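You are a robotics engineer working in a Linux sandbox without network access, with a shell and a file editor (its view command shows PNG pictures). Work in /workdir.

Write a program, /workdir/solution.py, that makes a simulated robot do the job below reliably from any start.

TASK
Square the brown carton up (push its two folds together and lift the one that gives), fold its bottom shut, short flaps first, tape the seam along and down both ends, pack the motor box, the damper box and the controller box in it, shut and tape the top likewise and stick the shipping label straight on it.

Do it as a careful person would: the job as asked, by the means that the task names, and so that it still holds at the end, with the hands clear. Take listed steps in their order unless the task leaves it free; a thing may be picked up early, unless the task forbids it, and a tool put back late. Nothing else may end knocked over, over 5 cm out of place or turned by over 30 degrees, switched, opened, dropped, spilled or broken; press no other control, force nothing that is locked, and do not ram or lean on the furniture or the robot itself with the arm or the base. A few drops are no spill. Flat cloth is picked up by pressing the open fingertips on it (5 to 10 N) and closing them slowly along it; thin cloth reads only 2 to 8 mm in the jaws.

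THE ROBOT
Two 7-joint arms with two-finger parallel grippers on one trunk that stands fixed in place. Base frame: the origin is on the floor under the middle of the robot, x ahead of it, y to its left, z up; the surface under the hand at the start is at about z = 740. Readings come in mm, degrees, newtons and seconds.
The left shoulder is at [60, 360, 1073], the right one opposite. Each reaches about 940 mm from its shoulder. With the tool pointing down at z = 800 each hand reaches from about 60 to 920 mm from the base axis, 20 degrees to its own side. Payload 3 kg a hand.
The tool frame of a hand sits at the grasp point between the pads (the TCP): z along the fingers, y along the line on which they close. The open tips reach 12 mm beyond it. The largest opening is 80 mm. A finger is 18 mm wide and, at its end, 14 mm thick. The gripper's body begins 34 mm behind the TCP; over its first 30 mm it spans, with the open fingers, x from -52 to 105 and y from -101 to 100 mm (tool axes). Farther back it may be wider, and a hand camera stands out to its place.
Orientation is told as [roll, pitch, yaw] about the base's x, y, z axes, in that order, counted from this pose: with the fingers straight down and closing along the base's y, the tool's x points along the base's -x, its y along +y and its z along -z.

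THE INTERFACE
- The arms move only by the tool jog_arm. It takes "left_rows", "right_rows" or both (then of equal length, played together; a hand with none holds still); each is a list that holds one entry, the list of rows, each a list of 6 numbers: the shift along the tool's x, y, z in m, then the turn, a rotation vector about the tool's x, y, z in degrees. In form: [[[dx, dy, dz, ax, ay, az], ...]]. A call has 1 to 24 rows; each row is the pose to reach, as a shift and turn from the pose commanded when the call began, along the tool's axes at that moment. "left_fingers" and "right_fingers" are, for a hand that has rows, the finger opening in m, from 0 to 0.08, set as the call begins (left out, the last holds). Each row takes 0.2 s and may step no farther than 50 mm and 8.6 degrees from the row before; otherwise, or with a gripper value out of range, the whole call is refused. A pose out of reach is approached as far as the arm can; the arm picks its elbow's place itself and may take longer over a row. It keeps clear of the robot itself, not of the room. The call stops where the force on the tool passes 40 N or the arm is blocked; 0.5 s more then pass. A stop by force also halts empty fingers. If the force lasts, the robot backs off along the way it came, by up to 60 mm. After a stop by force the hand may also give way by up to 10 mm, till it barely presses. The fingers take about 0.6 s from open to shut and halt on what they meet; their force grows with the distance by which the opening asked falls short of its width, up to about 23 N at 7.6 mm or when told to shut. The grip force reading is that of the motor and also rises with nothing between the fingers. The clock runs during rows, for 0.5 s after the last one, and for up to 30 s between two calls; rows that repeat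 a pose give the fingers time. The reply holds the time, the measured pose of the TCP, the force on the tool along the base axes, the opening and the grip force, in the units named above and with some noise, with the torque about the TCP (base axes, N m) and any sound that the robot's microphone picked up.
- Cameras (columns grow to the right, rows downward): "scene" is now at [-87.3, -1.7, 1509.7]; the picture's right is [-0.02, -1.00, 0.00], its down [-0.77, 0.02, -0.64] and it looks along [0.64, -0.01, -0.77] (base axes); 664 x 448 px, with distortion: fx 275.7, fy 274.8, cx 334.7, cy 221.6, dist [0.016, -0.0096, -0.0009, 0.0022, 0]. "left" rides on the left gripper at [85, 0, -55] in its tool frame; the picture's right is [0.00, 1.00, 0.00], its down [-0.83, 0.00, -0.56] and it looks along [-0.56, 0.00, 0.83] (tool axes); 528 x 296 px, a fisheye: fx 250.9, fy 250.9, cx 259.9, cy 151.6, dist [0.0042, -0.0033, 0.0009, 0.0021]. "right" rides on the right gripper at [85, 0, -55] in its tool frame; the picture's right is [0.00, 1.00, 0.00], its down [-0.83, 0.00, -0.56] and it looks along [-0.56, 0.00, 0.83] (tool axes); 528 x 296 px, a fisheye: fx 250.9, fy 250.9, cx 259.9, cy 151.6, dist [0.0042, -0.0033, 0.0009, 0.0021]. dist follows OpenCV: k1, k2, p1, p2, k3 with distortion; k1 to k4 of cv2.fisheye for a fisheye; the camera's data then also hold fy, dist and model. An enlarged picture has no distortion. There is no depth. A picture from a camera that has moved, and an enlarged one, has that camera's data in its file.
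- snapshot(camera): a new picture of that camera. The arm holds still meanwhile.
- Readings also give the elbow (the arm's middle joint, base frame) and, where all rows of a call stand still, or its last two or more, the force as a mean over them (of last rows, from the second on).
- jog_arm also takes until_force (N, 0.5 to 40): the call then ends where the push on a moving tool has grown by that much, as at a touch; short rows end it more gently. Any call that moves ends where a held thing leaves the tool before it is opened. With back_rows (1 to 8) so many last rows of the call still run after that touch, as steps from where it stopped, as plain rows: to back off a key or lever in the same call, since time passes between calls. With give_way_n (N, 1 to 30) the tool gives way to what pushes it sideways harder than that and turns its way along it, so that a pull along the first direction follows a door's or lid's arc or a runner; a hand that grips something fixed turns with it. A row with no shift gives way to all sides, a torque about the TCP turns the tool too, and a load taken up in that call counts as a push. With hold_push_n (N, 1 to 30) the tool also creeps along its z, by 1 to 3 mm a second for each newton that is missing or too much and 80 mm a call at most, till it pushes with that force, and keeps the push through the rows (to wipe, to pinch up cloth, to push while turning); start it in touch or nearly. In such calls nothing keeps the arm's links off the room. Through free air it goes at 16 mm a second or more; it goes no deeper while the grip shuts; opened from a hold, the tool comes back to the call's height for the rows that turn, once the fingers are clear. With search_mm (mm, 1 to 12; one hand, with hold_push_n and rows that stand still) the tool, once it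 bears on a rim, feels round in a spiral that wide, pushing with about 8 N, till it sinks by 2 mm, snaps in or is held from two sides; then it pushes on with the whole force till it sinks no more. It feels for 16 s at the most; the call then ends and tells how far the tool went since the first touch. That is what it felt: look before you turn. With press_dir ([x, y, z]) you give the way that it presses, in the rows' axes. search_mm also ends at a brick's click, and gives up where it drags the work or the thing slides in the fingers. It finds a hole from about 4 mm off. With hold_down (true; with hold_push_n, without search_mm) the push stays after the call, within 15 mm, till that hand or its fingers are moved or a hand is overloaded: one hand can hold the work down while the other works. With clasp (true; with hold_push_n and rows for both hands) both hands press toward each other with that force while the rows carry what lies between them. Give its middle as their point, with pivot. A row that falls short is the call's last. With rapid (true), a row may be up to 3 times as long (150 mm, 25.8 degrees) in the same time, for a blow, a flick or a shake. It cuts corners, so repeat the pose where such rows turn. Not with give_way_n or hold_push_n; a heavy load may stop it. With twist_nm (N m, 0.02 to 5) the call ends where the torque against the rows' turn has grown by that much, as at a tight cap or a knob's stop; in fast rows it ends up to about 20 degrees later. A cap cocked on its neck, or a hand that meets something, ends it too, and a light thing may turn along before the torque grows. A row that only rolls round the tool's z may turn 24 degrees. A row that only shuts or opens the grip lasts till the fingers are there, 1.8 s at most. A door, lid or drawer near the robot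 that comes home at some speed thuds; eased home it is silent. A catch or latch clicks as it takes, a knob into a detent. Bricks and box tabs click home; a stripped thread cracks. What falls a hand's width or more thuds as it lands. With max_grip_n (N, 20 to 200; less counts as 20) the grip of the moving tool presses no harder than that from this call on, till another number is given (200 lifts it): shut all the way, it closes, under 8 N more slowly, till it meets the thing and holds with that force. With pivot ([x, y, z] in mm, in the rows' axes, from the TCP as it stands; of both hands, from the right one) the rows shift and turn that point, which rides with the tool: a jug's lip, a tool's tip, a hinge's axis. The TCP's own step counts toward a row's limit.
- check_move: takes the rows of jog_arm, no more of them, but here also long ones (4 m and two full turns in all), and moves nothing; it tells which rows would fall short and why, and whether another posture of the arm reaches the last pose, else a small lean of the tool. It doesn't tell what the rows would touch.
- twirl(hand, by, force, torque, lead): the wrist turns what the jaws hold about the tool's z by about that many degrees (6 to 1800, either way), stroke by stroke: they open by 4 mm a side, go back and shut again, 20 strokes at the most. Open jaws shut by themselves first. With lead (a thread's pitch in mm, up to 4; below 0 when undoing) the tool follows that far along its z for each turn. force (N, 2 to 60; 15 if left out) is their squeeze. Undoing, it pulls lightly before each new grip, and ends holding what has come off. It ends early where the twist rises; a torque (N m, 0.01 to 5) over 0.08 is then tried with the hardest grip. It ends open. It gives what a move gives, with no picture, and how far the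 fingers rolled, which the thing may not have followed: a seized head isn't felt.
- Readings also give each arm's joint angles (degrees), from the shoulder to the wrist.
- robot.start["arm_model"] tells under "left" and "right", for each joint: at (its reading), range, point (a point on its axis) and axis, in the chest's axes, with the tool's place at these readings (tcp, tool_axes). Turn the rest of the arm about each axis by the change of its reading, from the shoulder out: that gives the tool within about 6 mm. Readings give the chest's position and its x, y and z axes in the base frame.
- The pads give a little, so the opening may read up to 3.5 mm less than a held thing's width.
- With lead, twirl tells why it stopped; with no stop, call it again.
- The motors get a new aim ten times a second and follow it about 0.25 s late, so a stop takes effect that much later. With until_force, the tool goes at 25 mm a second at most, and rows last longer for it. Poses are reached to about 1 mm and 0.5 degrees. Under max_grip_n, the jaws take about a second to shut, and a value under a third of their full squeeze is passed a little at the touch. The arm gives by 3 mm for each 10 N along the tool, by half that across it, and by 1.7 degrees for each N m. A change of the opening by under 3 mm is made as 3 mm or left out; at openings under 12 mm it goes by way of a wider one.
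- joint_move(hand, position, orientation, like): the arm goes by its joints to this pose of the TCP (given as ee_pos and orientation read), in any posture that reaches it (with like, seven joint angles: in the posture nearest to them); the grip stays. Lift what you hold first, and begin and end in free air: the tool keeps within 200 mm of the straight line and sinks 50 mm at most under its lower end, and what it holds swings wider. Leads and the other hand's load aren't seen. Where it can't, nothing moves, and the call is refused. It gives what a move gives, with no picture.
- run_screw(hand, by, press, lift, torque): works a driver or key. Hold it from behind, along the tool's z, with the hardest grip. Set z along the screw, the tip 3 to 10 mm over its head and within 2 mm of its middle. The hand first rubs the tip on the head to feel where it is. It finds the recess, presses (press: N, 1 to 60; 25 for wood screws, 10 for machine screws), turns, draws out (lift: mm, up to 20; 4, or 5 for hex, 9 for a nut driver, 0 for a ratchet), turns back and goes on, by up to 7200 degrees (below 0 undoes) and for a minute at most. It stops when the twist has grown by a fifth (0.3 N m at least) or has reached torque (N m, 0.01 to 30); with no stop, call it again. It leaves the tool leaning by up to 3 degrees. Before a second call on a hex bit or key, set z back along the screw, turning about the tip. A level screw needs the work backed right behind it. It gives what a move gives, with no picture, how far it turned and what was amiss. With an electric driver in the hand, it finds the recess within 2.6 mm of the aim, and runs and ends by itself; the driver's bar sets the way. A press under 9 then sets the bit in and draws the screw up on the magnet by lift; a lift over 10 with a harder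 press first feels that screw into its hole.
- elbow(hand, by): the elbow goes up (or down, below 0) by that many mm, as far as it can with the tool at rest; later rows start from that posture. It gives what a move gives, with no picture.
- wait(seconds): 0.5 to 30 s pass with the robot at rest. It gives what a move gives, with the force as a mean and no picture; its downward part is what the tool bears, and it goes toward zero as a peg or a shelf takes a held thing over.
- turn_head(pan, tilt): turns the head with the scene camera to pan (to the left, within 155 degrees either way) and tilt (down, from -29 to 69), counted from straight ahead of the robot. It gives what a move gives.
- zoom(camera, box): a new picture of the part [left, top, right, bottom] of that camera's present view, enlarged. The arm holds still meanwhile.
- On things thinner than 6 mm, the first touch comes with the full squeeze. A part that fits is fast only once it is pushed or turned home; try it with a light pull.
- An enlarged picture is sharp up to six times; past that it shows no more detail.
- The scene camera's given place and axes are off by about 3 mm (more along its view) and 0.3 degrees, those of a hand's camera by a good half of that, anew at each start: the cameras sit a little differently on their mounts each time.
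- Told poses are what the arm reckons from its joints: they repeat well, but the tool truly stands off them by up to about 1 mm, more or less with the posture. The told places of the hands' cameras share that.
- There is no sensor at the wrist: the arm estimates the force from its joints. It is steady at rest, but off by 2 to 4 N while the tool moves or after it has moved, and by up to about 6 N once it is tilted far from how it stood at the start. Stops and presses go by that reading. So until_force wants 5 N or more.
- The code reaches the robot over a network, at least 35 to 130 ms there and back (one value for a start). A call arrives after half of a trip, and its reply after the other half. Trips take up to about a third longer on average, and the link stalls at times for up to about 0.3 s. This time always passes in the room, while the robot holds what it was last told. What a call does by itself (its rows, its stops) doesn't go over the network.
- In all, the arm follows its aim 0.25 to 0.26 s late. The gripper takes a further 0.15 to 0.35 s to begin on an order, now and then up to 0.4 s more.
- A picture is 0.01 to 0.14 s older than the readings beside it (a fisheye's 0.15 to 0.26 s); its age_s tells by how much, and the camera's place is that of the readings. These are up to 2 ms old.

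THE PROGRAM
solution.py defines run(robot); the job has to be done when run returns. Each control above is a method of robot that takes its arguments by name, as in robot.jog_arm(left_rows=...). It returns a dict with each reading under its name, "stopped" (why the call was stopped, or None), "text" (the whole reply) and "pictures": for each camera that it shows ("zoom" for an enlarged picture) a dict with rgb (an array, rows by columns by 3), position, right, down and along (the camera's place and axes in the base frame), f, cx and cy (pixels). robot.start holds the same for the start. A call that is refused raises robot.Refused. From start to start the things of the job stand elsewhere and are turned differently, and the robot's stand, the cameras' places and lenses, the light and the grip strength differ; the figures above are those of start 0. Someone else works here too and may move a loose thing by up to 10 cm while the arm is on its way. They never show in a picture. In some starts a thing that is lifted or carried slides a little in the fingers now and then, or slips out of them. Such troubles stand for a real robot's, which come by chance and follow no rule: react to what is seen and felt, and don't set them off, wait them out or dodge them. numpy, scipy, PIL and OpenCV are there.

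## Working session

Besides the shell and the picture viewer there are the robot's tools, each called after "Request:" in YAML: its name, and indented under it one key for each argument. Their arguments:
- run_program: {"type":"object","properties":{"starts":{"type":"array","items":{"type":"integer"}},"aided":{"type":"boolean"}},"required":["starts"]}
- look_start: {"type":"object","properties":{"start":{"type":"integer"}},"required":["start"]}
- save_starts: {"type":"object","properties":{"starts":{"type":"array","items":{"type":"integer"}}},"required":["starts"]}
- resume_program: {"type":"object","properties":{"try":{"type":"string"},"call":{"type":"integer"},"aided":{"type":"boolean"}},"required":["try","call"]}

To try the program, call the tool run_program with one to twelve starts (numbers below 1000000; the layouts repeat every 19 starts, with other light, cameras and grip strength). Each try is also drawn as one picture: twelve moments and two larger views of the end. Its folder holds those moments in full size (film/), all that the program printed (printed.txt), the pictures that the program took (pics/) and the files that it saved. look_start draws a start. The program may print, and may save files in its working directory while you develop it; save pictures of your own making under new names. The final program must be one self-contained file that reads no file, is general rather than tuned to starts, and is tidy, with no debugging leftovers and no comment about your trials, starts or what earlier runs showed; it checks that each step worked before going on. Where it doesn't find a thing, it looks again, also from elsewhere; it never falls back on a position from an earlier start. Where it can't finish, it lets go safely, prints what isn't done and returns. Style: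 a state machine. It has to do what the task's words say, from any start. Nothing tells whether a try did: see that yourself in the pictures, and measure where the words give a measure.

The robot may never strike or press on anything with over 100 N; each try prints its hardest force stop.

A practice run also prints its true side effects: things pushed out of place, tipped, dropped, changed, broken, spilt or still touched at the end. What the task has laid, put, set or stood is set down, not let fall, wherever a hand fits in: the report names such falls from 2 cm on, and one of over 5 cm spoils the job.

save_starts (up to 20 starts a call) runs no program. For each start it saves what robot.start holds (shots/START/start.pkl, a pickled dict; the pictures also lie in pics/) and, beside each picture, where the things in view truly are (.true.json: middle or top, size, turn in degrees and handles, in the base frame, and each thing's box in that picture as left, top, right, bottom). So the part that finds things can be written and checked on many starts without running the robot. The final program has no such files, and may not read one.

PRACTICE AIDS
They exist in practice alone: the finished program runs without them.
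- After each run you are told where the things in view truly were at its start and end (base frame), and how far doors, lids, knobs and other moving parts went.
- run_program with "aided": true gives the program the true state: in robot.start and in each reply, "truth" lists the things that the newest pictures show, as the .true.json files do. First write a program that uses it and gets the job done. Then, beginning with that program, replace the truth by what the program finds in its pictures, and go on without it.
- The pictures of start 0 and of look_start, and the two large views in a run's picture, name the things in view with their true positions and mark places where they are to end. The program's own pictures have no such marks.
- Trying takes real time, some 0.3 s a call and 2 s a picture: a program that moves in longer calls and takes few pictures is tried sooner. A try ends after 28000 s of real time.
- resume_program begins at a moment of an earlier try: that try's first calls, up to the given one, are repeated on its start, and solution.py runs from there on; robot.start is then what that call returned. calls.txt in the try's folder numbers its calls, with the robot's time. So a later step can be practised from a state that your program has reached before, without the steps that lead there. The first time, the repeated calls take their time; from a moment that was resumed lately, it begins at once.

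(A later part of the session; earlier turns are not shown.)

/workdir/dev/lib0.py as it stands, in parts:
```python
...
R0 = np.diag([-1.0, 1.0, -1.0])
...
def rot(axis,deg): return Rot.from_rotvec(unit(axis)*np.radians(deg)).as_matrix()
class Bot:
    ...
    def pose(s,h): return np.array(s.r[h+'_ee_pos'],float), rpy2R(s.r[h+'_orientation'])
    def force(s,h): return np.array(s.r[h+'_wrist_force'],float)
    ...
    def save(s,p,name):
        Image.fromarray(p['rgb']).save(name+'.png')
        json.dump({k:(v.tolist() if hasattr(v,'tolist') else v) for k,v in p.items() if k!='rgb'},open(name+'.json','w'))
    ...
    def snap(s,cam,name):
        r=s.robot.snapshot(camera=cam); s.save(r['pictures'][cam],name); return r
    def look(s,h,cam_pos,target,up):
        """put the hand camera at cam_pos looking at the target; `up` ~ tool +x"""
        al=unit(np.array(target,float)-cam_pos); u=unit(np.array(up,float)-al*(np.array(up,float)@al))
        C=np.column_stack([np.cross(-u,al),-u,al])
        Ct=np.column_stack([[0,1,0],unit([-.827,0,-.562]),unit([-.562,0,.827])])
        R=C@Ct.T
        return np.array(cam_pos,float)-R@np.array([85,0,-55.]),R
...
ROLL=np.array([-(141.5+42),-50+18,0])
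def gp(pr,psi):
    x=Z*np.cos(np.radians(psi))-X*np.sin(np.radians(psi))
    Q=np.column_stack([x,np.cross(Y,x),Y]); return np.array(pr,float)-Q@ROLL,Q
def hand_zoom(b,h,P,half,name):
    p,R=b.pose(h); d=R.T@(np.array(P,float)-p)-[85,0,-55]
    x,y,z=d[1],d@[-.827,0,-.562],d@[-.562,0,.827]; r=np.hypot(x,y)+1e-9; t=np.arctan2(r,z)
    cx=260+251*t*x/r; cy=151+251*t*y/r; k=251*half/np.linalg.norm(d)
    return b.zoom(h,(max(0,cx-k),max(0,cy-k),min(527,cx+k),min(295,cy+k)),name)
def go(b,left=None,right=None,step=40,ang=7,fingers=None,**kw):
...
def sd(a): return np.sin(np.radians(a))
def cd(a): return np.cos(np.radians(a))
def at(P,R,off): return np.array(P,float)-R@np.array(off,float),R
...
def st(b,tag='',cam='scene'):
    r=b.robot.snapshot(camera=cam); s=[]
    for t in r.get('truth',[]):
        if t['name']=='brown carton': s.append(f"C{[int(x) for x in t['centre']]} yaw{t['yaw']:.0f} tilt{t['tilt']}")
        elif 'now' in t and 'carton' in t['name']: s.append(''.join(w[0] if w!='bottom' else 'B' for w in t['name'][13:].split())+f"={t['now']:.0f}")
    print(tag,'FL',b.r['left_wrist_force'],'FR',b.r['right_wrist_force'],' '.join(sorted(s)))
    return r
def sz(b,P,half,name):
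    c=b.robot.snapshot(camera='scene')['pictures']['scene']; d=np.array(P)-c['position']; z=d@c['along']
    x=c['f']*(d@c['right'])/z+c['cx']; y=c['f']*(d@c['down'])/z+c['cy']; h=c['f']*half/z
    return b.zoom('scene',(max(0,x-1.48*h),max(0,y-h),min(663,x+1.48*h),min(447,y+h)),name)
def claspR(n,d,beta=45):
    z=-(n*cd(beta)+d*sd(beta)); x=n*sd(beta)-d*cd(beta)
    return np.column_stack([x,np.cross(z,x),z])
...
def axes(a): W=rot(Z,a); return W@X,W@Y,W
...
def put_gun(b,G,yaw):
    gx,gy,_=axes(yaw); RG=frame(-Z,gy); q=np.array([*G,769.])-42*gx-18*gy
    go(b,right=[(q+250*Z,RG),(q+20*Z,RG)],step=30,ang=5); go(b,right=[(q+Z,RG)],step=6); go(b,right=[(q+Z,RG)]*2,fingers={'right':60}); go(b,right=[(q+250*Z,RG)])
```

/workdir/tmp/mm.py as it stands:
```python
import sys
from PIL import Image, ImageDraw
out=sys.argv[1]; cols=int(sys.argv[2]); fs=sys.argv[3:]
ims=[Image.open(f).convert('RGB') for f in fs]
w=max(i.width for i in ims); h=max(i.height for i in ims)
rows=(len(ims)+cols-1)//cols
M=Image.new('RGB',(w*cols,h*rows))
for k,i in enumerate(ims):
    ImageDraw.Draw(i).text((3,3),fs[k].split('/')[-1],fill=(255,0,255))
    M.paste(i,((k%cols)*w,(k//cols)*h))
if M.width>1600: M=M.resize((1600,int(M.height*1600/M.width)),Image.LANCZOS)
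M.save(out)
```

Request:
resume_program:
  try: "038_start5"
  call: 116
  aided: true

```text
start 5: the program ran to its end; ended at 291 s after 32 calls; force stops 0; side effects: ship carton back bottom is still touched; ship gun is still touched; picture: runs/039_start5/film.png
truly, at the start (base frame, mm): brown carton middle [605.0, -264.0, 742.0], turned -85.0 degrees; motor box middle [489.0, -48.0, 765.0], turned 121.0 degrees; brown carton inside top [561.0, -268.0, 818.0], turned -85.0 degrees; damper box middle [478.0, 47.0, 757.0], turned 40.0 degrees; controller box middle [583.0, 98.0, 755.0], turned 84.0 degrees; shipping label middle [697.0, -33.0, 815.0], turned -106.0 degrees; brown carton back bottom flap middle [529.0, -421.0, 751.0], turned to 0.0 degrees (shut 90.0, open 0.0); brown carton back wall middle [618.0, -414.0, 751.0], turned to 178.0 degrees (shut 90.0, open 0.0); brown carton front bottom flap middle [517.0, -272.0, 742.0], turned to 0.0 degrees (shut 90.0, open 0.0); landing cloth middle [545.0, 239.0, 760.0], its own corners [[571.0, 339.0, 741.0], [606.0, 260.0, 756.0], [576.0, 188.0, 782.0], [428.0, 276.0, 741.0]], 23% lying open; brown carton left bottom flap middle [518.0, -236.0, 748.0], turned to 0.0 degrees (shut 90.0, open 0.0); brown carton back top flap middle [706.0, -406.0, 751.0], turned to 0.0 degrees (shut 90.0, open 0.0); brown carton left wall middle [603.0, -229.0, 748.0], turned to 2.0 degrees (shut 90.0, open 0.0); brown carton front top flap middle [694.0, -257.0, 742.0], turned to 0.0 degrees (shut 90.0, open 0.0); label feeder middle [723.0, -40.0, 777.0], turned -106.0 degrees; brown carton left top flap middle [687.0, -222.0, 748.0], turned to 0.0 degrees (shut 90.0, open 0.0)
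truly, at the end (base frame, mm): brown carton middle [600.0, -309.0, 866.0], turned 17.0 degrees; motor box middle [489.0, -48.0, 765.0], turned 121.0 degrees; brown carton inside top [577.0, -236.0, 911.0], turned 17.0 degrees; damper box middle [478.0, 47.0, 757.0], turned 40.0 degrees; controller box middle [583.0, 98.0, 755.0], turned 84.0 degrees; shipping label middle [694.0, -22.0, 815.0], turned -112.0 degrees; brown carton back bottom flap middle [569.0, -198.0, 917.0], turned to 90.3 degrees (shut 90.0, open 0.0); red tape gun middle [421.0, -289.0, 1041.0], turned 17.0 degrees; brown carton back wall middle [557.0, -161.0, 866.0], turned to 91.6 degrees (shut 90.0, open 0.0); brown carton right bottom flap middle [649.0, -212.0, 913.0], turned to 90.0 degrees (shut 90.0, open 0.0); brown carton front bottom flap middle [588.0, -273.0, 917.0], turned to 90.3 degrees (shut 90.0, open 0.0); brown carton left bottom flap middle [508.0, -258.0, 913.0], turned to 90.0 degrees (shut 90.0, open 0.0); brown carton right wall middle [685.0, -202.0, 866.0], turned to 88.4 degrees (shut 90.0, open 0.0); brown carton back top flap middle [558.0, -162.0, 778.0], turned to 1.6 degrees (shut 90.0, open 0.0); brown carton left wall middle [472.0, -269.0, 866.0], turned to 88.4 degrees (shut 90.0, open 0.0); brown carton right top flap middle [685.0, -202.0, 781.0], turned to -0.0 degrees (shut 90.0, open 0.0)
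truly, parts that move: brown carton back bottom flap turns from 90 (shut) to 0 (open) degrees: 0 at the start, -1.5 to 90.3 on the way, 90.3 at the end; brown carton back wall turns from 90 (shut) to 0 (open) degrees: 178 at the start, 91 to 178 on the way, 91.6 at the end; brown carton front bottom flap turns from 90 (shut) to 0 (open) degrees: 0 at the start, -1.3 to 90.4 on the way, 90.3 at the end; brown carton left bottom flap turns from 90 (shut) to 0 (open) degrees: 0 at the start, 0 to 90.2 on the way, 90 at the end; brown carton back top flap turns from 90 (shut) to 0 (open) degrees: 0 at the start, 0 to 2.8 on the way, 1.6 at the end; brown carton left wall turns from 90 (shut) to 0 (open) degrees: 2 at the start, 2 to 89 on the way, 88.4 at the end; brown carton front top flap turns from 90 (shut) to 0 (open) degrees: 0 at the start, -1 to 2.6 on the way, -0.5 at the end; brown carton left top flap turns from 90 (shut) to 0 (open) degrees: 0 at the start, 0 to 1.5 on the way, 1.4 at the end
hold FL [0.4, -0.6, 13.2] FR [-0.6, -0.2, -4.7] C[599, -309, 866] yaw17 tilt90 bBf=88 btf=3 bw=91 fBf=87 ftf=-1 lBf=90 ltf=1 lw=89 rBf=90
   J [52, 38, 2, 93, -47, 25, 70] [-6, 17, -28, 115, 10, 51, -50]
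   J [53, 38, 2, 93, -47, 25, 70] [-3, 49, -2, 70, 81, 110, 58]
NOTE ['heard: rip']
wall FL [-0.5, -1.4, 11.0] FR [4.8, -1.4, -5.3] C[598, -309, 867] yaw17 tilt90 bBf=90 btf=2 bw=92 fBf=89 ftf=-1 lBf=90 ltf=1 lw=88 rBf=90
NOTE ['heard: rip']
mid FL [0.1, -2.2, 10.0] FR [0.1, -3.4, -4.9] C[599, -309, 866] yaw17 tilt90 bBf=90 btf=2 bw=92 fBf=90 ftf=-0 lBf=90 ltf=1 lw=88 rBf=90
NOTE ['heard: snap, rip']
hold FL [-3.1, -0.7, 14.4] FR [-1.2, -3.4, -2.2] C[599, -309, 866] yaw17 tilt90 bBf=89 btf=2 bw=92 fBf=89 lBf=90 lw=88 rBf=90 rtf=-0 rw=88
   J [3, 46, 45, 101, -28, 16, -18] [-3, 30, -6, 93, 78, 112, 54]
NOTE ['heard: rip, rip']
NOTE ['heard: rip, rip, rip']
NOTE ['heard: rip']
end FL [-3.5, -0.4, 13.7] FR [1.1, -3.9, -4.0] C[599, -309, 866] yaw17 tilt90 bBf=90 btf=2 bw=92 fBf=90 lBf=90 lw=88 rBf=90 rtf=-0 rw=88
   J [3, 46, 45, 101, -28, 16, -18] [-12, -5, -13, 146, 54, 114, -16]
edge FL [-3.2, -1.2, 13.5] FR [-0.8, -3.2, -5.2] C[599, -309, 866] yaw17 tilt90 bBf=90 btf=2 bw=92 fBf=90 lBf=90 lw=88 rBf=90 rtf=-0 rw=88
down FL [-2.5, -1.6, 12.9] FR [-0.6, -3.4, -5.5] C[599, -309, 866] yaw17 tilt90 bBf=90 btf=2 bw=92 fBf=90 lBf=90 lw=88 rBf=90 rtf=-0 rw=88
   J [3, 46, 45, 101, -28, 16, -18] [-12, 2, -14, 148, 51, 111, -25]
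42 t 283.9 FL [-2.7, -0.8, 13.1] FR [-2.5, -3.8, -6.8]
NOTE ['heard: snap']
36 t 285.7 FL [-2.6, -1.2, 13.4] FR [-1.8, -4.8, -7.0]
30 t 287.5 FL [-2.6, -0.9, 13.1] FR [-2.3, -3.1, -7.4]
24 t 289.3 FL [-2.7, -0.6, 13.3] FR [-5.1, -3.1, -7.2]
off FL [-2.1, -0.1, 12.1] FR [-0.6, -1.9, -6.8] C[600, -309, 866] yaw17 tilt90 bBf=90 btf=2 bw=92 fBf=90 lBf=90 lw=88 rBf=90 rtf=-0 rw=88
```

```bash
cd /workdir; tail -34 runs/039_start5/calls.txt | tr '\n' ';'; python tmp/mm.py tmp/m.png 2 runs/039_start5/{b,c}.png; cat > dev/t.py <<'E'
def run(robot):
    b=Bot(robot)
    M=np.array([577,-236,917.]); a=17; e,n,W=axes(a)
    p,R=b.cmd['right']; q,Q=b.cmd['left']
    go(b,right=[(p+120*Z-60*n,R)],left=[(q+100*Z+60*n,Q)],step=20)
    put_gun(b,[603,-654],11)
    go(b,left=[([450,150,1150],rot(Z,-60)@R0)]); st(b,'clear')
    sz(b,M,130,'a')
    go(b,right=[b.look('right',M+230*e-150*n+130*Z,M+90*e-20*Z,Z-n)]); b.snap('right','b'); hand_zoom(b,'right',M+90*e-20*Z,110,'c')
E
python dev/dry.py 5 | grep margin; cat dev/lib0.py dev/t.py > solution.py
```

```text
115 235.0 s jog_arm;116 237.7 s jog_arm;117 240.2 s jog_arm;118 243.2 s jog_arm;119 243.2 s snapshot;120 248.8 s jog_arm;121 250.1 s jog_arm;122 251.9 s jog_arm;123 253.4 s jog_arm;124 253.5 s snapshot;125 258.9 s jog_arm;126 260.1 s jog_arm;127 260.1 s snapshot;128 263.0 s jog_arm;129 264.8 s jog_arm;130 264.9 s snapshot;131 270.2 s jog_arm;132 275.8 s jog_arm;133 277.0 s jog_arm;134 277.0 s snapshot;135 279.2 s jog_arm;136 279.2 s snapshot;137 281.6 s jog_arm;138 281.7 s snapshot;139 281.8 s snapshot;140 281.8 s zoom;141 283.9 s jog_arm;142 285.7 s jog_arm;143 287.5 s jog_arm;144 289.3 s jog_arm;145 291.0 s jog_arm;146 291.1 s snapshot;147 291.1 s snapshot;148 291.2 s zoom;DRY line [9] right margin -99 row 7/13 None sw None zmin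 901
```

View /workdir/tmp/m.png

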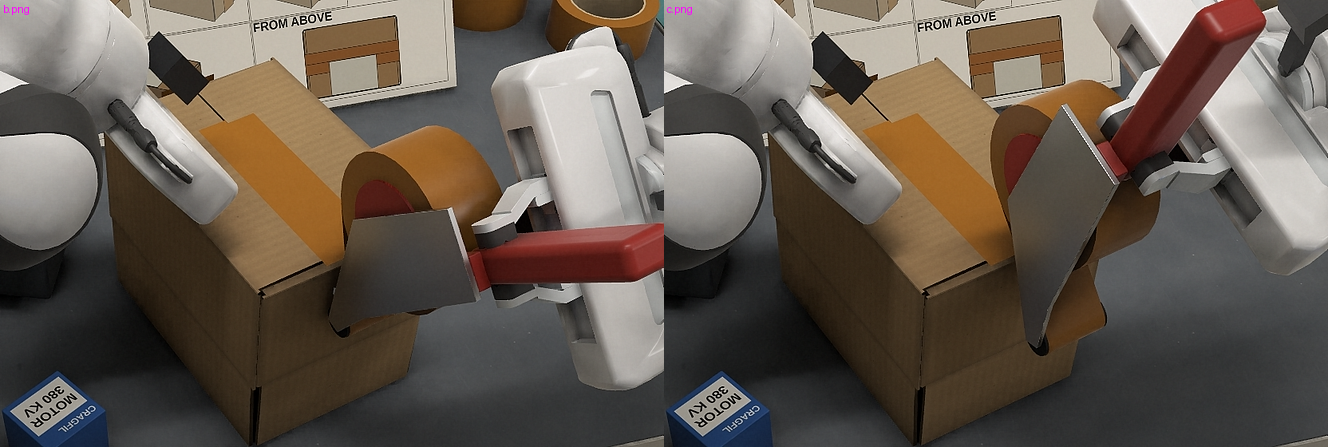

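```bash
cd /workdir; cat > dev/t.py <<'E'
def run(robot):
    b=Bot(robot)
    M=np.array([577,-236,917.]); a=17; e,n,W=axes(a)
    p,R=b.cmd['right']; q,Q=b.cmd['left']
    go(b,right=[(p+120*Z-60*n,R)],left=[(q+100*Z+60*n,Q)],step=20)
    put_gun(b,[603,-654],11)
    go(b,left=[([450,150,1150],rot(Z,-60)@R0)]); st(b,'clear')
    sz(b,M-30*Z,130,'a')
    go(b,right=[b.look('right',M+190*e-230*n+90*Z,M+90*e-20*Z,Z-n)]); b.snap('right','b'); hand_zoom(b,'right',M+90*e-20*Z,110,'c')
E
python dev/dry.py 5 | grep margin; cat dev/lib0.py dev/t.py > solution.py
```

```text
DRY line [9] right margin -99 row 7/14 None sw None zmin 858
```

Request:
resume_program:
  try: "039_start5"
  call: 145
  aided: true

```text
start 5: the program ran to its end; ended at 310 s after 12 calls; force stops 0; side effects: none; picture: runs/040_start5/film.png
truly, at the start (base frame, mm): brown carton middle [605.0, -264.0, 742.0], turned -85.0 degrees; motor box middle [489.0, -48.0, 765.0], turned 121.0 degrees; brown carton inside top [561.0, -268.0, 818.0], turned -85.0 degrees; damper box middle [478.0, 47.0, 757.0], turned 40.0 degrees; controller box middle [583.0, 98.0, 755.0], turned 84.0 degrees; shipping label middle [697.0, -33.0, 815.0], turned -106.0 degrees; brown carton back bottom flap middle [529.0, -421.0, 751.0], turned to 0.0 degrees (shut 90.0, open 0.0); brown carton back wall middle [618.0, -414.0, 751.0], turned to 178.0 degrees (shut 90.0, open 0.0); brown carton front bottom flap middle [517.0, -272.0, 742.0], turned to 0.0 degrees (shut 90.0, open 0.0); landing cloth middle [545.0, 239.0, 760.0], its own corners [[571.0, 339.0, 741.0], [606.0, 260.0, 756.0], [576.0, 188.0, 782.0], [428.0, 276.0, 741.0]], 23% lying open; brown carton left bottom flap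 middle [518.0, -236.0, 748.0], turned to 0.0 degrees (shut 90.0, open 0.0); brown carton back top flap middle [706.0, -406.0, 751.0], turned to 0.0 degrees (shut 90.0, open 0.0); brown carton left wall middle [603.0, -229.0, 748.0], turned to 2.0 degrees (shut 90.0, open 0.0); brown carton front top flap middle [694.0, -257.0, 742.0], turned to 0.0 degrees (shut 90.0, open 0.0); label feeder middle [723.0, -40.0, 777.0], turned -106.0 degrees; brown carton left top flap middle [687.0, -222.0, 748.0], turned to 0.0 degrees (shut 90.0, open 0.0)
truly, at the end (base frame, mm): brown carton middle [600.0, -309.0, 866.0], turned 17.0 degrees; motor box middle [489.0, -48.0, 765.0], turned 121.0 degrees; brown carton inside top [577.0, -236.0, 911.0], turned 17.0 degrees; damper box middle [478.0, 47.0, 757.0], turned 40.0 degrees; controller box middle [583.0, 98.0, 755.0], turned 84.0 degrees; shipping label middle [694.0, -22.0, 815.0], turned -112.0 degrees; red tape gun middle [600.0, -657.0, 769.0], turned 11.0 degrees; brown carton front bottom flap middle [588.0, -273.0, 917.0], turned to 90.3 degrees (shut 90.0, open 0.0); brown carton front top flap middle [599.0, -309.0, 778.0], turned to 1.1 degrees (shut 90.0, open 0.0); brown carton right bottom flap middle [649.0, -213.0, 913.0], turned to 90.0 degrees (shut 90.0, open 0.0); brown carton left bottom flap middle [508.0, -258.0, 913.0], turned to 90.0 degrees (shut 90.0, open 0.0); brown carton right wall middle [685.0, -202.0, 866.0], turned to 88.4 degrees (shut 90.0, open 0.0); brown carton left wall middle [472.0, -269.0, 866.0], turned to 88.4 degrees (shut 90.0, open 0.0); brown carton back bottom flap middle [569.0, -198.0, 917.0], turned to 90.3 degrees (shut 90.0, open 0.0); spare tape roll middle [895.0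, -705.0, 764.0], turned -90.0 degrees; carton leaflet middle [936.0, -311.0, 873.0], turned -89.0 degrees
truly, parts that move: brown carton back bottom flap turns from 90 (shut) to 0 (open) degrees: 0 at the start, 0 to 90.3 on the way, 90.3 at the end; brown carton back wall turns from 90 (shut) to 0 (open) degrees: 178 at the start, 91.1 to 178 on the way, 91.6 at the end; brown carton front bottom flap turns from 90 (shut) to 0 (open) degrees: 0 at the start, 0 to 90.4 on the way, 90.3 at the end; brown carton left bottom flap turns from 90 (shut) to 0 (open) degrees: 0 at the start, 0 to 90.2 on the way, 90 at the end; brown carton back top flap turns from 90 (shut) to 0 (open) degrees: 0 at the start, 0 to 2.8 on the way, 1.6 at the end; brown carton left wall turns from 90 (shut) to 0 (open) degrees: 2 at the start, 2 to 88.9 on the way, 88.4 at the end; brown carton front top flap turns from 90 (shut) to 0 (open) degrees: 0 at the start, -1 to 1.5 on the way, 1.1 at the end; brown carton left top flap turns from 90 (shut) to 0 (open) degrees: 0 at the start, 0 to 1.5 on the way, 1.4 at the end
clear FL [1.6, -2.5, 0.4] FR [0.4, 0.7, -0.1] bBf=90 bw=92 fBf=90 ftf=1 lBf=90 lw=88
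SHORT ['right hand out of reach, approached as far as the arm can: row 7 (row 7: the arm is stretched; short by 14.0 mm and 3.0 degrees)']
STOP None
 t 309.8 | l [452.3, 149.3, 1146.6] [0.0, 0.5, -59.9] F[-1.0, -1.1, 0.7] w60.3 | r [673.7, -516.0, 982.0] [28.8, 34.7, 16.8] F[0.4, 0.1, -0.7] w59.8 
   J [-92, 34, 130, 128, -26, 78, -10] [-15, 64, -8, 31, 15, 129, -24]
 FL [-1.0, -1.1, 0.7] FR [0.4, 0.1, -0.7] C[600, -309, 866] yaw17 tilt90 bBf=90 fBf=90 ftf=1 lBf=90 lw=88 rBf=90 rw=88
```

```bash
cd /workdir; ls runs/040_start5/pics; python - <<'E'
from PIL import Image
im=Image.open('runs/040_start5/film.png'); im.crop((620,600,1280,1000)).save('tmp/m1.png')
E
python tmp/mm.py tmp/m.png 2 runs/040_start5/a.png tmp/m1.png;  tail -14 runs/040_start5/calls.txt | tr '\n' ';'
```

```text
193_scene.json
193_scene.png
194_scene.json
194_scene.png
195_zoom.json
195_zoom.png
197_scene.json
197_scene.png
144 289.3 s jog_arm;145 291.0 s jog_arm;146 293.1 s jog_arm;147 298.5 s jog_arm;148 300.2 s jog_arm;149 301.6 s jog_arm;150 303.2 s jog_arm;151 305.1 s jog_arm;152 307.3 s jog_arm;153 307.3 s snapshot;154 307.4 s snapshot;155 307.5 s zoom;156 309.8 s jog_arm;157 309.8 s snapshot;
```

View /workdir/tmp/m.png

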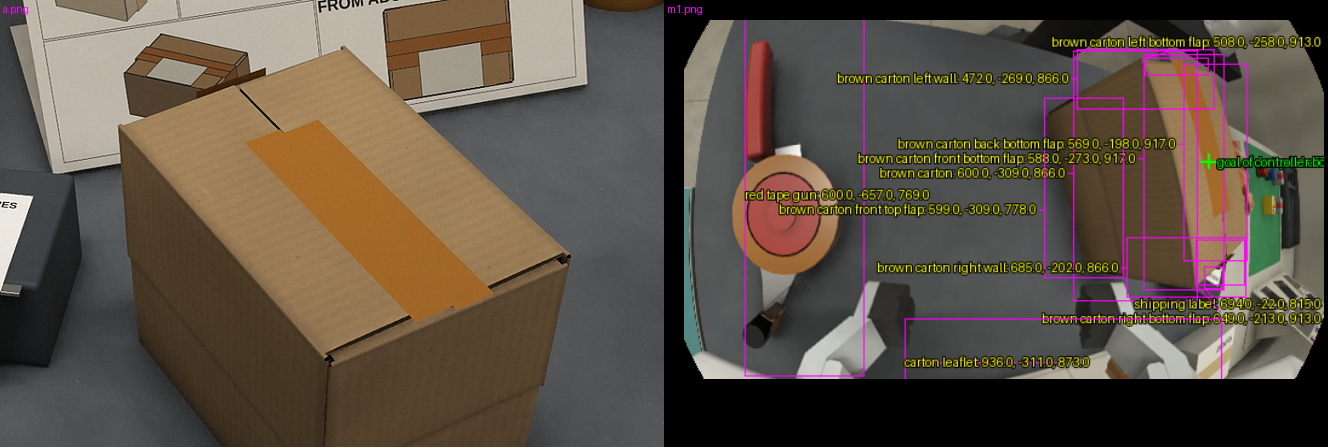

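```bash
cd /workdir; cat > dev/t.py <<'E'
def run(robot):
    b=Bot(robot)
    M=np.array([577,-236,917.]); a=17; e,n,W=axes(a)
    d=W@np.array([cd(140),sd(140),0]); L=lambda z: at(M+[1,-4,0]-65*e+z*Z,claspR(d,Z,55),[7.3,0,11.3])
    b.cmd['left']=L(-2); go(b,left=[L(-4)])
    def G(x,z,psi=0):
        p,Q=gp([x,0,z],psi); return M+W@p,W@Q
    def rd(tag):
        f=W.T@b.force('right'); p,R=b.pose('right'); q=W.T@(p+R@ROLL-M)
        print(tag,'F',f.round(1),'roller',q.round(1),'w',b.r['right_grip_width'],'L',b.r['left_wrist_force'][2])
    go(b,right=[G(135,-65)],step=10); rd('free')
    for x in (126,122,118,114):
        go(b,right=[G(x,-65)]*3,step=4); rd(x)
    go(b,right=[G(114,0)],step=5); rd('up')
    for a in (20,40,60,80): go(b,right=[G(111.75+2.5*cd(a),2+8*sd(a))],step=3); rd(a)
    for x,z in ((100,10),(85,9),(70,8),(55,8)): go(b,right=[G(x,z)],step=5); rd((x,z))
    F=lambda y,z: at(M+30*e+n*y+z*Z,claspR(n,Z,55),[7.3,0,11.3])
    go(b,left=[L(30),F(120,60),F(64,20)],fingers={'left':60}); go(b,left=[F(64,-5)],step=4); st(b,'hold'); rd('')
    go(b,right=[G(0,6,24)],step=6,ang=3); rd(24)
    go(b,right=[G(-60,4,48)],step=6,ang=3); rd(48)
    go(b,right=[G(-100,4,48)],step=6); rd(48)
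    for a in (0,20,40,60,80): go(b,right=[G(-111.75+4*sd(a),2+2*cd(a)+7*sd(a)*(a<80),48)],step=3); rd(a)
    for x,z in ((-113,-10),(-113,-30),(-113,-50),(-113,-70)): go(b,right=[G(x,z,48)],step=5); rd((x,z))
    for psi in (44,40,36,32):
        go(b,right=[G(-113-(48-psi)/3,-70,psi)],step=3,ang=3); rd(psi)
    go(b,right=[G(-165,-50,32)],step=5); st(b,'off')
    p,R=b.cmd['right']; q,Q=b.cmd['left']
    go(b,right=[(p+120*Z-60*n,R)],left=[(q+100*Z+60*n,Q)],step=20)
    put_gun(b,[603,-654],11)
    go(b,left=[([450,150,1150],rot(Z,-60)@R0)]); st(b,'clear')
    sz(b,M-30*Z,130,'a')
E
cat dev/lib0.py dev/t.py > solution.py
```

```text
(no output)
```

Request:
resume_program:
  try: "039_start5"
  call: 122
  aided: true

```text
start 5: the program ran to its end; ended at 323 s after 46 calls; force stops 0; side effects: none; picture: runs/041_start5/film.png
truly, at the start (base frame, mm): brown carton middle [605.0, -264.0, 742.0], turned -85.0 degrees; motor box middle [489.0, -48.0, 765.0], turned 121.0 degrees; brown carton inside top [561.0, -268.0, 818.0], turned -85.0 degrees; damper box middle [478.0, 47.0, 757.0], turned 40.0 degrees; controller box middle [583.0, 98.0, 755.0], turned 84.0 degrees; shipping label middle [697.0, -33.0, 815.0], turned -106.0 degrees; brown carton back bottom flap middle [529.0, -421.0, 751.0], turned to 0.0 degrees (shut 90.0, open 0.0); brown carton back wall middle [618.0, -414.0, 751.0], turned to 178.0 degrees (shut 90.0, open 0.0); brown carton front bottom flap middle [517.0, -272.0, 742.0], turned to 0.0 degrees (shut 90.0, open 0.0); landing cloth middle [545.0, 239.0, 760.0], its own corners [[571.0, 339.0, 741.0], [606.0, 260.0, 756.0], [576.0, 188.0, 782.0], [428.0, 276.0, 741.0]], 23% lying open; brown carton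 left bottom flap middle [518.0, -236.0, 748.0], turned to 0.0 degrees (shut 90.0, open 0.0); brown carton back top flap middle [706.0, -406.0, 751.0], turned to 0.0 degrees (shut 90.0, open 0.0); brown carton left wall middle [603.0, -229.0, 748.0], turned to 2.0 degrees (shut 90.0, open 0.0); brown carton front top flap middle [694.0, -257.0, 742.0], turned to 0.0 degrees (shut 90.0, open 0.0); label feeder middle [723.0, -40.0, 777.0], turned -106.0 degrees; brown carton left top flap middle [687.0, -222.0, 748.0], turned to 0.0 degrees (shut 90.0, open 0.0)
truly, at the end (base frame, mm): brown carton middle [599.0, -310.0, 866.0], turned 17.0 degrees; motor box middle [489.0, -48.0, 765.0], turned 121.0 degrees; brown carton inside top [577.0, -237.0, 911.0], turned 17.0 degrees; damper box middle [478.0, 47.0, 757.0], turned 40.0 degrees; controller box middle [583.0, 98.0, 755.0], turned 84.0 degrees; shipping label middle [694.0, -22.0, 815.0], turned -112.0 degrees; red tape gun middle [602.0, -656.0, 769.0], turned 11.0 degrees; spinner cap middle [725.0, -905.0, 751.0], turned -90.0 degrees; landing cloth middle [545.0, 239.0, 760.0], its own corners [[571.0, 339.0, 741.0], [606.0, 260.0, 756.0], [576.0, 188.0, 782.0], [428.0, 276.0, 741.0]], 23% lying open; brown carton front bottom flap middle [588.0, -274.0, 917.0], turned to 90.3 degrees (shut 90.0, open 0.0); spare tape roll middle [895.0, -705.0, 764.0], turned -90.0 degrees; brown carton back wall middle [558.0, -162.0, 866.0], turned to 91.5 degrees (shut 90.0, open 0.0); brown carton back bottom flap middle [569.0, -199.0, 917.0], turned to 90.4 degrees (shut 90.0, open 0.0); brown carton left bottom flap middle [508.0, -259.0, 913.0], turned to 90.9 degrees (shut 90.0, open 0.0); knurled shaft nut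 middle [725.0, -985.0, 747.0], turned -90.0 degrees; brown carton front top flap middle [599.0, -310.0, 778.0], turned to 1.1 degrees (shut 90.0, open 0.0)
truly, parts that move: brown carton back bottom flap turns from 90 (shut) to 0 (open) degrees: 0 at the start, 0 to 90.4 on the way, 90.4 at the end; brown carton back wall turns from 90 (shut) to 0 (open) degrees: 178 at the start, 91.1 to 178 on the way, 91.5 at the end; brown carton front bottom flap turns from 90 (shut) to 0 (open) degrees: 0 at the start, 0 to 90.3 on the way, 90.3 at the end; brown carton left bottom flap turns from 90 (shut) to 0 (open) degrees: 0 at the start, 0 to 91 on the way, 90.9 at the end; brown carton back top flap turns from 90 (shut) to 0 (open) degrees: 0 at the start, 0 to 2.8 on the way, 0.8 at the end; brown carton left wall turns from 90 (shut) to 0 (open) degrees: 2 at the start, 2 to 88.9 on the way, 88.5 at the end; brown carton front top flap turns from 90 (shut) to 0 (open) degrees: 0 at the start, -1 to 1.5 on the way, 1.1 at the end; brown carton left top flap turns from 90 (shut) to 0 (open) degrees: 0 at the start, 0 to 1.5 on the way, 1.4 at the end
 12.9
122 F [ 3.3 -1.4 -6.7] roller [ 1.275e+02 -1.000e-01 -6.540e+01] w 21.8 L 13.0
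118 F [ 5.  -2.1 -5.9] roller [125.7   0.  -65.3] w 22.1 L 13.0
114 F [ 5.3 -1.7 -4.9] roller [121.6   0.  -64.8] w 22.3 L 12.9
NOTE ['heard: rip, rip']
up F [ 4.  -2.8 -7.9] roller [ 1.201e+02  1.000e-01 -1.200e+00] w 22.5 L 13.5
NOTE ['heard: rip']
20 F [ 1.2 -3.  -4.1] roller [116.2   0.7   6. ] w 22.5 L 13.1
40 F [ 0.9 -2.2 -6.5] roller [115.6   0.2   6.8] w 22.5 L 13.2
60 F [ 0.9 -2.6 -5.8] roller [115.    0.2   8.4] w 22.3 L 13.1
80 F [ 1.3 -2.6 -5.1] roller [114.3   0.2   9.1] w 22.3 L 13.2
(100, 10) F [ 0.7 -3.3  0.2] roller [98.9  0.5 12.3] w 21.8 L 13.2
NOTE ['heard: rip']
(85, 9) F [ 0.6 -2.7  2.9] roller [85.   0.9 12.1] w 21.8 L 12.7
NOTE ['heard: rip']
(70, 8) F [ 0.8 -3.4  5.7] roller [69.8  0.9 12.2] w 21.8 L 12.7
NOTE ['heard: rip']
(55, 8) F [ 0.1 -2.3  5.6] roller [54.9  0.7 12.2] w 21.8 L 12.8
hold FL [-2.5, 0.6, 16.0] FR [0.7, -3.5, 6.0] bBf=90 btf=1 bw=92 fBf=90 ftf=0 lBf=90 ltf=1 lw=88 rtf=-0 rw=88
 F [-0.4 -3.6  6. ] roller [53.8 -0.5 12.1] w 21.8 L 16.0
NOTE ['heard: rip, rip']
24 F [ 2.3 -2.8  7.7] roller [ 4.4  0.5 12.4] w 22.1 L 16.5
NOTE ['heard: rip, rip, rip']
48 F [-0.3 -3.4  0.3] roller [-58.6   0.3   7.2] w 22.7 L 16.4
NOTE ['heard: rip, rip']
48 F [ 1.8 -1.8  0.2] roller [-98.2   0.6   7.2] w 22.7 L 16.5
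0 F [-0.4 -1.4  0.5] roller [-110.8    0.8    7.4] w 22.7 L 16.4
20 F [-1.7 -0.9 -1.5] roller [-110.2    0.5    8.3] w 22.5 L 16.4
40 F [-1.6 -1.2 -2.7] roller [-109.1    0.4    9.6] w 22.3 L 16.4
60 F [-1.5 -1.5 -3.2] roller [-108.     0.6   10.5] w 22.3 L 16.2
80 F [-3.1 -2.6  7.9] roller [-103.3    0.5    9.8] w 22.3 L 16.5
(-113, -10) F [-3.1 -2.   7.6] roller [-107.3    0.9   -1.6] w 23.9 L 16.0
NOTE ['heard: rip']
(-113, -30) F [-3.5 -3.5  9.8] roller [-105.7    1.   -20.2] w 26.7 L 16.1
NOTE ['heard: rip']
(-113, -50) F [-4.2 -3.3 12.4] roller [-102.1   -1.1  -36. ] w 29.2 L 16.4
(-113, -70) F [-3.1 -4.5 16.4] roller [-99.   -2.3 -51.2] w 32.1 L 16.0
NOTE ['heard: rip']
44 F [-2.9 -4.6 14.9] roller [-98.   -1.4 -51.9] w 32.8 L 16.3
40 F [-3.9 -3.1 15.3] roller [-99.   -1.1 -52.6] w 33.8 L 16.2
36 F [-5.  -5.1 16.4] roller [-97.7  -0.5 -51.8] w 34.4 L 15.8
32 F [-4.6 -4.9 18.8] roller [-96.9   0.3 -51.6] w 35.5 L 16.9
off FL [-2.7, -1.0, 16.1] FR [1.7, -1.8, 2.3] bBf=90 btf=1 bw=92 fBf=90 ftf=1 lBf=91 ltf=1 lw=88 rtf=-0 rw=88
NOTE ['heard: snap']
clear FL [1.6, -1.7, -0.6] FR [-0.2, 0.4, -0.1] bBf=90 bw=92 fBf=90 ftf=1 lBf=91 lw=88
```

View /workdir/runs/041_start5/a.png

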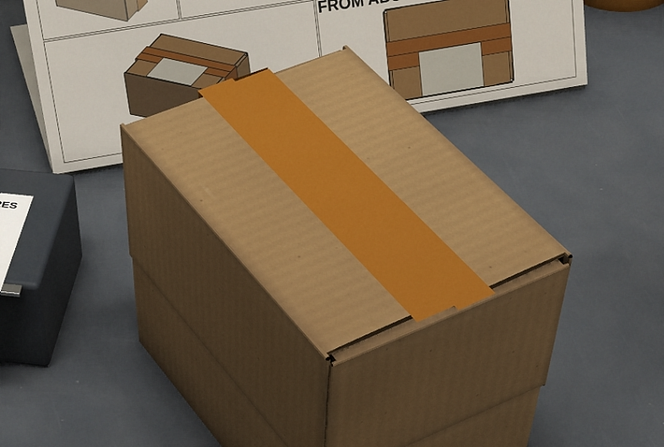

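```bash
cd /workdir; tail -47 runs/041_start5/calls.txt | tr '\n' ';'; head -5 runs/041_start5/printed.txt
```

```text
122 251.9 s jog_arm;123 252.6 s jog_arm;124 253.8 s jog_arm;125 255.4 s jog_arm;126 256.7 s jog_arm;127 257.9 s jog_arm;128 259.1 s jog_arm;129 262.2 s jog_arm;130 263.2 s jog_arm;131 263.9 s jog_arm;132 264.7 s jog_arm;133 265.5 s jog_arm;134 266.6 s jog_arm;135 268.0 s jog_arm;136 269.4 s jog_arm;137 270.7 s jog_arm;138 273.5 s jog_arm;139 275.4 s jog_arm;140 275.5 s snapshot;141 280.7 s jog_arm;142 285.9 s jog_arm;143 287.8 s jog_arm;144 289.2 s jog_arm;145 289.9 s jog_arm;146 290.7 s jog_arm;147 291.5 s jog_arm;148 292.6 s jog_arm;149 293.8 s jog_arm;150 295.2 s jog_arm;151 296.5 s jog_arm;152 297.9 s jog_arm;153 299.2 s jog_arm;154 300.6 s jog_arm;155 302.0 s jog_arm;156 303.4 s jog_arm;157 306.1 s jog_arm;158 306.2 s snapshot;159 308.1 s jog_arm;160 313.5 s jog_arm;161 315.1 s jog_arm;162 316.4 s jog_arm;163 318.7 s jog_arm;164 320.6 s jog_arm;165 322.8 s jog_arm;166 322.9 s snapshot;167 322.9 s snapshot;168 323.0 s zoom;free F [-2.3 -2.  -5.2] roller [134.6   0.8 -64.8] w 21.8 L 12.9
126 F [ 0.5 -1.9 -7. ] roller [128.2  -0.3 -65.3] w 21.8 L 12.9
122 F [ 3.3 -1.4 -6.7] roller [ 1.275e+02 -1.000e-01 -6.540e+01] w 21.8 L 13.0
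118 F [ 5.  -2.1 -5.9] roller [125.7   0.  -65.3] w 22.1 L 13.0
114 F [ 5.3 -1.7 -4.9] roller [121.6   0.  -64.8] w 22.3 L 12.9
```

```bash
cd /workdir; cat > dev/t.py <<'E'
def run(robot):
    np.set_printoptions(suppress=True)
    b=Bot(robot)
    M=np.array([578.5,-235.5,917.]); a=17; e,n,W=axes(a)
    d=W@np.array([cd(140),sd(140),0]); L=lambda z: at(np.array([578,-240,917.])-65*e+z*Z,claspR(d,Z,55),[7.3,0,11.3])
    b.cmd['left']=L(-2); go(b,left=[L(-4)])
    def G(x,z,psi=0):
        p,Q=gp([x,0,z],psi); return M+W@p,W@Q
    def rd(tag):
        f=W.T@b.force('right'); p,R=b.pose('right'); q=W.T@(p+R@ROLL-M)
        print(tag,'F',f.round(1),'roller',q.round(1),'w',b.r['right_grip_width'])
    go(b,right=[G(135,-65)],step=10)
    go(b,right=[G(120,-65)],step=4); rd('wall')
    go(b,right=[G(120,-2)],step=5); rd('up')
    go(b,right=[G(118,6),G(114,10),G(105,9)],step=3); rd('edge')
    go(b,right=[G(55,9)],step=5); rd('top')
    F=lambda y,z: at(M+30*e+n*y+z*Z,claspR(n,Z,55),[7.3,0,11.3])
    go(b,left=[L(30),F(120,60),F(64,20)],fingers={'left':60}); go(b,left=[F(64,-5)],step=4)
    go(b,right=[G(0,8,24),G(-70,7,50),G(-112,7,50)],step=6,ang=3); rd(50)
    go(b,right=[G(-121,7,50),G(-126,2,50),G(-127,-6,50),G(-123,-10,50),G(-119,-14,50)],step=3); rd('edge')
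    go(b,right=[G(-119,-70,50)],step=5); rd('down')
    for psi in (44,40,36,32):
        go(b,right=[G(-119,-70,psi)],step=3,ang=3); rd(psi)
    go(b,right=[G(-165,-50,32)],step=5); st(b,'off')
    p,R=b.cmd['right']; q,Q=b.cmd['left']
    go(b,right=[(p+120*Z-60*n,R)],left=[(q+100*Z+60*n,Q)],step=20)
    put_gun(b,[603,-654],11)
    go(b,left=[([450,150,1150],rot(Z,-60)@R0)]); st(b,'clear')
    sz(b,M-30*Z,130,'a')
E
cat dev/lib0.py dev/t.py > solution.py
```

```text
(no output)
```

Request:
resume_program:
  try: "039_start5"
  call: 122
  aided: true

```text
start 5: the program ran to its end; ended at 313 s after 29 calls; force stops 0; side effects: none; picture: runs/042_start5/film.png
truly, at the start (base frame, mm): brown carton middle [605.0, -264.0, 742.0], turned -85.0 degrees; motor box middle [489.0, -48.0, 765.0], turned 121.0 degrees; brown carton inside top [561.0, -268.0, 818.0], turned -85.0 degrees; damper box middle [478.0, 47.0, 757.0], turned 40.0 degrees; controller box middle [583.0, 98.0, 755.0], turned 84.0 degrees; shipping label middle [697.0, -33.0, 815.0], turned -106.0 degrees; brown carton back bottom flap middle [529.0, -421.0, 751.0], turned to 0.0 degrees (shut 90.0, open 0.0); brown carton back wall middle [618.0, -414.0, 751.0], turned to 178.0 degrees (shut 90.0, open 0.0); brown carton front bottom flap middle [517.0, -272.0, 742.0], turned to 0.0 degrees (shut 90.0, open 0.0); landing cloth middle [545.0, 239.0, 760.0], its own corners [[571.0, 339.0, 741.0], [606.0, 260.0, 756.0], [576.0, 188.0, 782.0], [428.0, 276.0, 741.0]], 23% lying open; brown carton left bottom flap middle [518.0, -236.0, 748.0], turned to 0.0 degrees (shut 90.0, open 0.0); brown carton back top flap middle [706.0, -406.0, 751.0], turned to 0.0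 degrees (shut 90.0, open 0.0); brown carton left wall middle [603.0, -229.0, 748.0], turned to 2.0 degrees (shut 90.0, open 0.0); brown carton front top flap middle [694.0, -257.0, 742.0], turned to 0.0 degrees (shut 90.0, open 0.0); label feeder middle [723.0, -40.0, 777.0], turned -106.0 degrees; brown carton left top flap middle [687.0, -222.0, 748.0], turned to 0.0 degrees (shut 90.0, open 0.0)
truly, at the end (base frame, mm): brown carton middle [605.0, -310.0, 866.0], turned 19.0 degrees; motor box middle [489.0, -48.0, 765.0], turned 121.0 degrees; brown carton inside top [580.0, -238.0, 911.0], turned 19.0 degrees; damper box middle [478.0, 47.0, 757.0], turned 40.0 degrees; controller box middle [583.0, 98.0, 755.0], turned 84.0 degrees; shipping label middle [694.0, -22.0, 815.0], turned -112.0 degrees; red tape gun middle [600.0, -656.0, 769.0], turned 11.0 degrees; spinner cap middle [725.0, -905.0, 751.0], turned -90.0 degrees; landing cloth middle [545.0, 239.0, 760.0], its own corners [[571.0, 339.0, 741.0], [606.0, 260.0, 756.0], [576.0, 188.0, 782.0], [428.0, 276.0, 741.0]], 23% lying open; brown carton front bottom flap middle [593.0, -274.0, 917.0], turned to 90.3 degrees (shut 90.0, open 0.0); spare tape roll middle [895.0, -705.0, 764.0], turned -90.0 degrees; brown carton left bottom flap middle [513.0, -261.0, 913.0], turned to 90.0 degrees (shut 90.0, open 0.0); brown carton back wall middle [559.0, -164.0, 866.0], turned to 91.5 degrees (shut 90.0, open 0.0); brown carton back bottom flap middle [571.0, -200.0, 917.0], turned to 90.3 degrees (shut 90.0, open 0.0); knurled shaft nut middle [725.0, -985.0, 747.0], turned -90.0 degrees; brown carton front top flap middle [605.0, -310.0, 778.0], turned to 0.4 degrees (shut 90.0, open 0.0)
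truly, parts that move: brown carton back bottom flap turns from 90 (shut) to 0 (open) degrees: 0 at the start, 0 to 90.3 on the way, 90.3 at the end; brown carton back wall turns from 90 (shut) to 0 (open) degrees: 178 at the start, 91.5 to 178 on the way, 91.5 at the end; brown carton front bottom flap turns from 90 (shut) to 0 (open) degrees: 0 at the start, 0 to 90.3 on the way, 90.3 at the end; brown carton left bottom flap turns from 90 (shut) to 0 (open) degrees: 0 at the start, 0 to 90 on the way, 90 at the end; brown carton back top flap turns from 90 (shut) to 0 (open) degrees: 0 at the start, 0 to 2.4 on the way, 1.5 at the end; brown carton left wall turns from 90 (shut) to 0 (open) degrees: 2 at the start, 2 to 88.5 on the way, 88.5 at the end; brown carton front top flap turns from 90 (shut) to 0 (open) degrees: 0 at the start, 0 to 0.4 on the way, 0.4 at the end; brown carton left top flap turns from 90 (shut) to 0 (open) degrees: 0 at the start, 0 to 1.4 on the way, 1.4 at the end
wall F [ 2.9 -1.8 -7.4] roller [125.9  -0.3 -65.3] w 21.8
NOTE ['heard: rip, rip']
up F [ 3.2 -3.6 -6.2] roller [125.2   0.   -2.2] w 21.8
NOTE ['heard: rip']
edge F [-0.8 -3.6  2.2] roller [104.8   0.6  12. ] w 21.8
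NOTE ['heard: rip']
top F [ 0.1 -2.7  3.1] roller [54.3  1.1 11.9] w 21.8
NOTE ['heard: rip']
NOTE ['heard: rip, rip']
NOTE ['heard: rip, rip, rip, rip']
NOTE ['heard: rip']
50 F [ 0.6 -2.9 -0.8] roller [-111.2    0.6    9.9] w 22.3
edge F [-4.9 -2.7 -5.5] roller [-123.7    0.7  -16. ] w 21.8
NOTE ['heard: rip']
down F [-4.3 -2.5 -5.3] roller [-123.4    0.5  -71.5] w 21.8
44 F [-8.8 -1.9 -4.8] roller [-123.5    0.   -70.5] w 21.8
40 F [-16.6  -3.   -0.5] roller [-127.    -0.1  -70.9] w 21.8
36 F [-23.7  -2.9   8.1] roller [-128.8    2.   -68.8] w 22.3
32 F [-27.   -3.1  13.7] roller [-129.6    3.4  -66.8] w 23.1
off FL [0.8, 0.5, 15.2] FR [-0.5, -2.8, -6.5] C[604, -309, 866] yaw19 tilt90 bBf=90 btf=2 bw=92 fBf=90 lBf=90 ltf=1 lw=88 rBf=90 rw=88
NOTE ['heard: snap']
clear FL [0.0, -2.1, 0.0] FR [0.6, 0.5, 0.3] C[605, -310, 866] yaw19 tilt90 bBf=90 bw=92 fBf=90 lBf=90 lw=88
```

View /workdir/runs/042_start5/a.png

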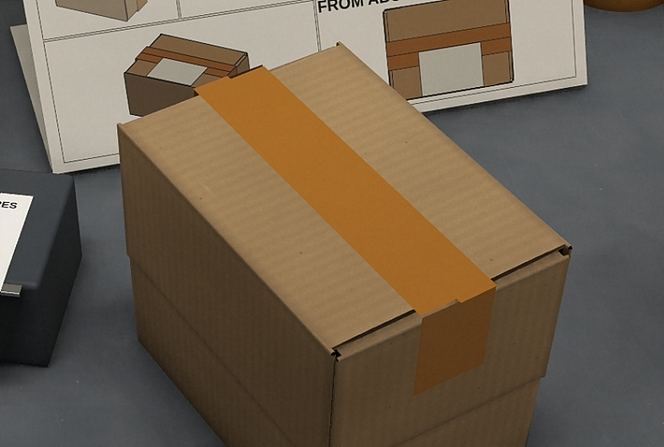

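```bash
cd /workdir; tail -30 runs/042_start5/calls.txt | tr '\n' ';'
```

```text
122 251.9 s jog_arm;123 252.6 s jog_arm;124 253.8 s jog_arm;125 255.2 s jog_arm;126 258.4 s jog_arm;127 260.7 s jog_arm;128 263.3 s jog_arm;129 266.0 s jog_arm;130 268.0 s jog_arm;131 273.4 s jog_arm;132 278.7 s jog_arm;133 280.9 s jog_arm;134 284.2 s jog_arm;135 287.2 s jog_arm;136 289.1 s jog_arm;137 290.7 s jog_arm;138 292.2 s jog_arm;139 293.8 s jog_arm;140 296.6 s jog_arm;141 296.6 s snapshot;142 298.7 s jog_arm;143 304.1 s jog_arm;144 305.8 s jog_arm;145 307.2 s jog_arm;146 308.7 s jog_arm;147 310.7 s jog_arm;148 312.8 s jog_arm;149 312.9 s snapshot;150 313.0 s snapshot;151 313.0 s zoom;
```

```bash
cd /workdir; cat > dev/t.py <<'E'
def run(robot):
    np.set_printoptions(suppress=True)
    b=Bot(robot)
    M=np.array([578.5,-235.5,917.]); a=17; e,n,W=axes(a)
    def G(x,z,psi=0):
        p,Q=gp([x,0,z],psi); return M+W@p,W@Q
    def rd(tag):
        f=W.T@b.force('right'); p,R=b.pose('right'); q=W.T@(p+R@ROLL-M)
        print(tag,'F',f.round(1),'roller',q.round(1),'w',b.r['right_grip_width'])
    b.cmd['right']=G(-119,-14,50)
    go(b,right=[G(-118,-55,53)],step=5); rd('down')
    for w in ((-128,-55,50),(-128,-65,48),(-128,-75,46),(-128,-85,44),(-128,-85,41),(-128,-85,38),(-140,-85,38),(-160,-85,30),(-190,-85,20),(-220,-85,10),(-250,-85,0)):
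        go(b,right=[G(*w)],step=4,ang=3); rd(w)
        if 'snap' in b.r['text']: break
    go(b,right=[G(-190,-50,40)],step=8); sz(b,M-90*e-30*Z,130,'a')
    go(b,right=[G(-190,100,30)],step=20); p,R=b.cmd['right']; go(b,right=[(p-150*n,R)]); sz(b,M-90*e-30*Z,130,'b')
E
cat dev/lib0.py dev/t.py > solution.py
```

```text
(no output)
```

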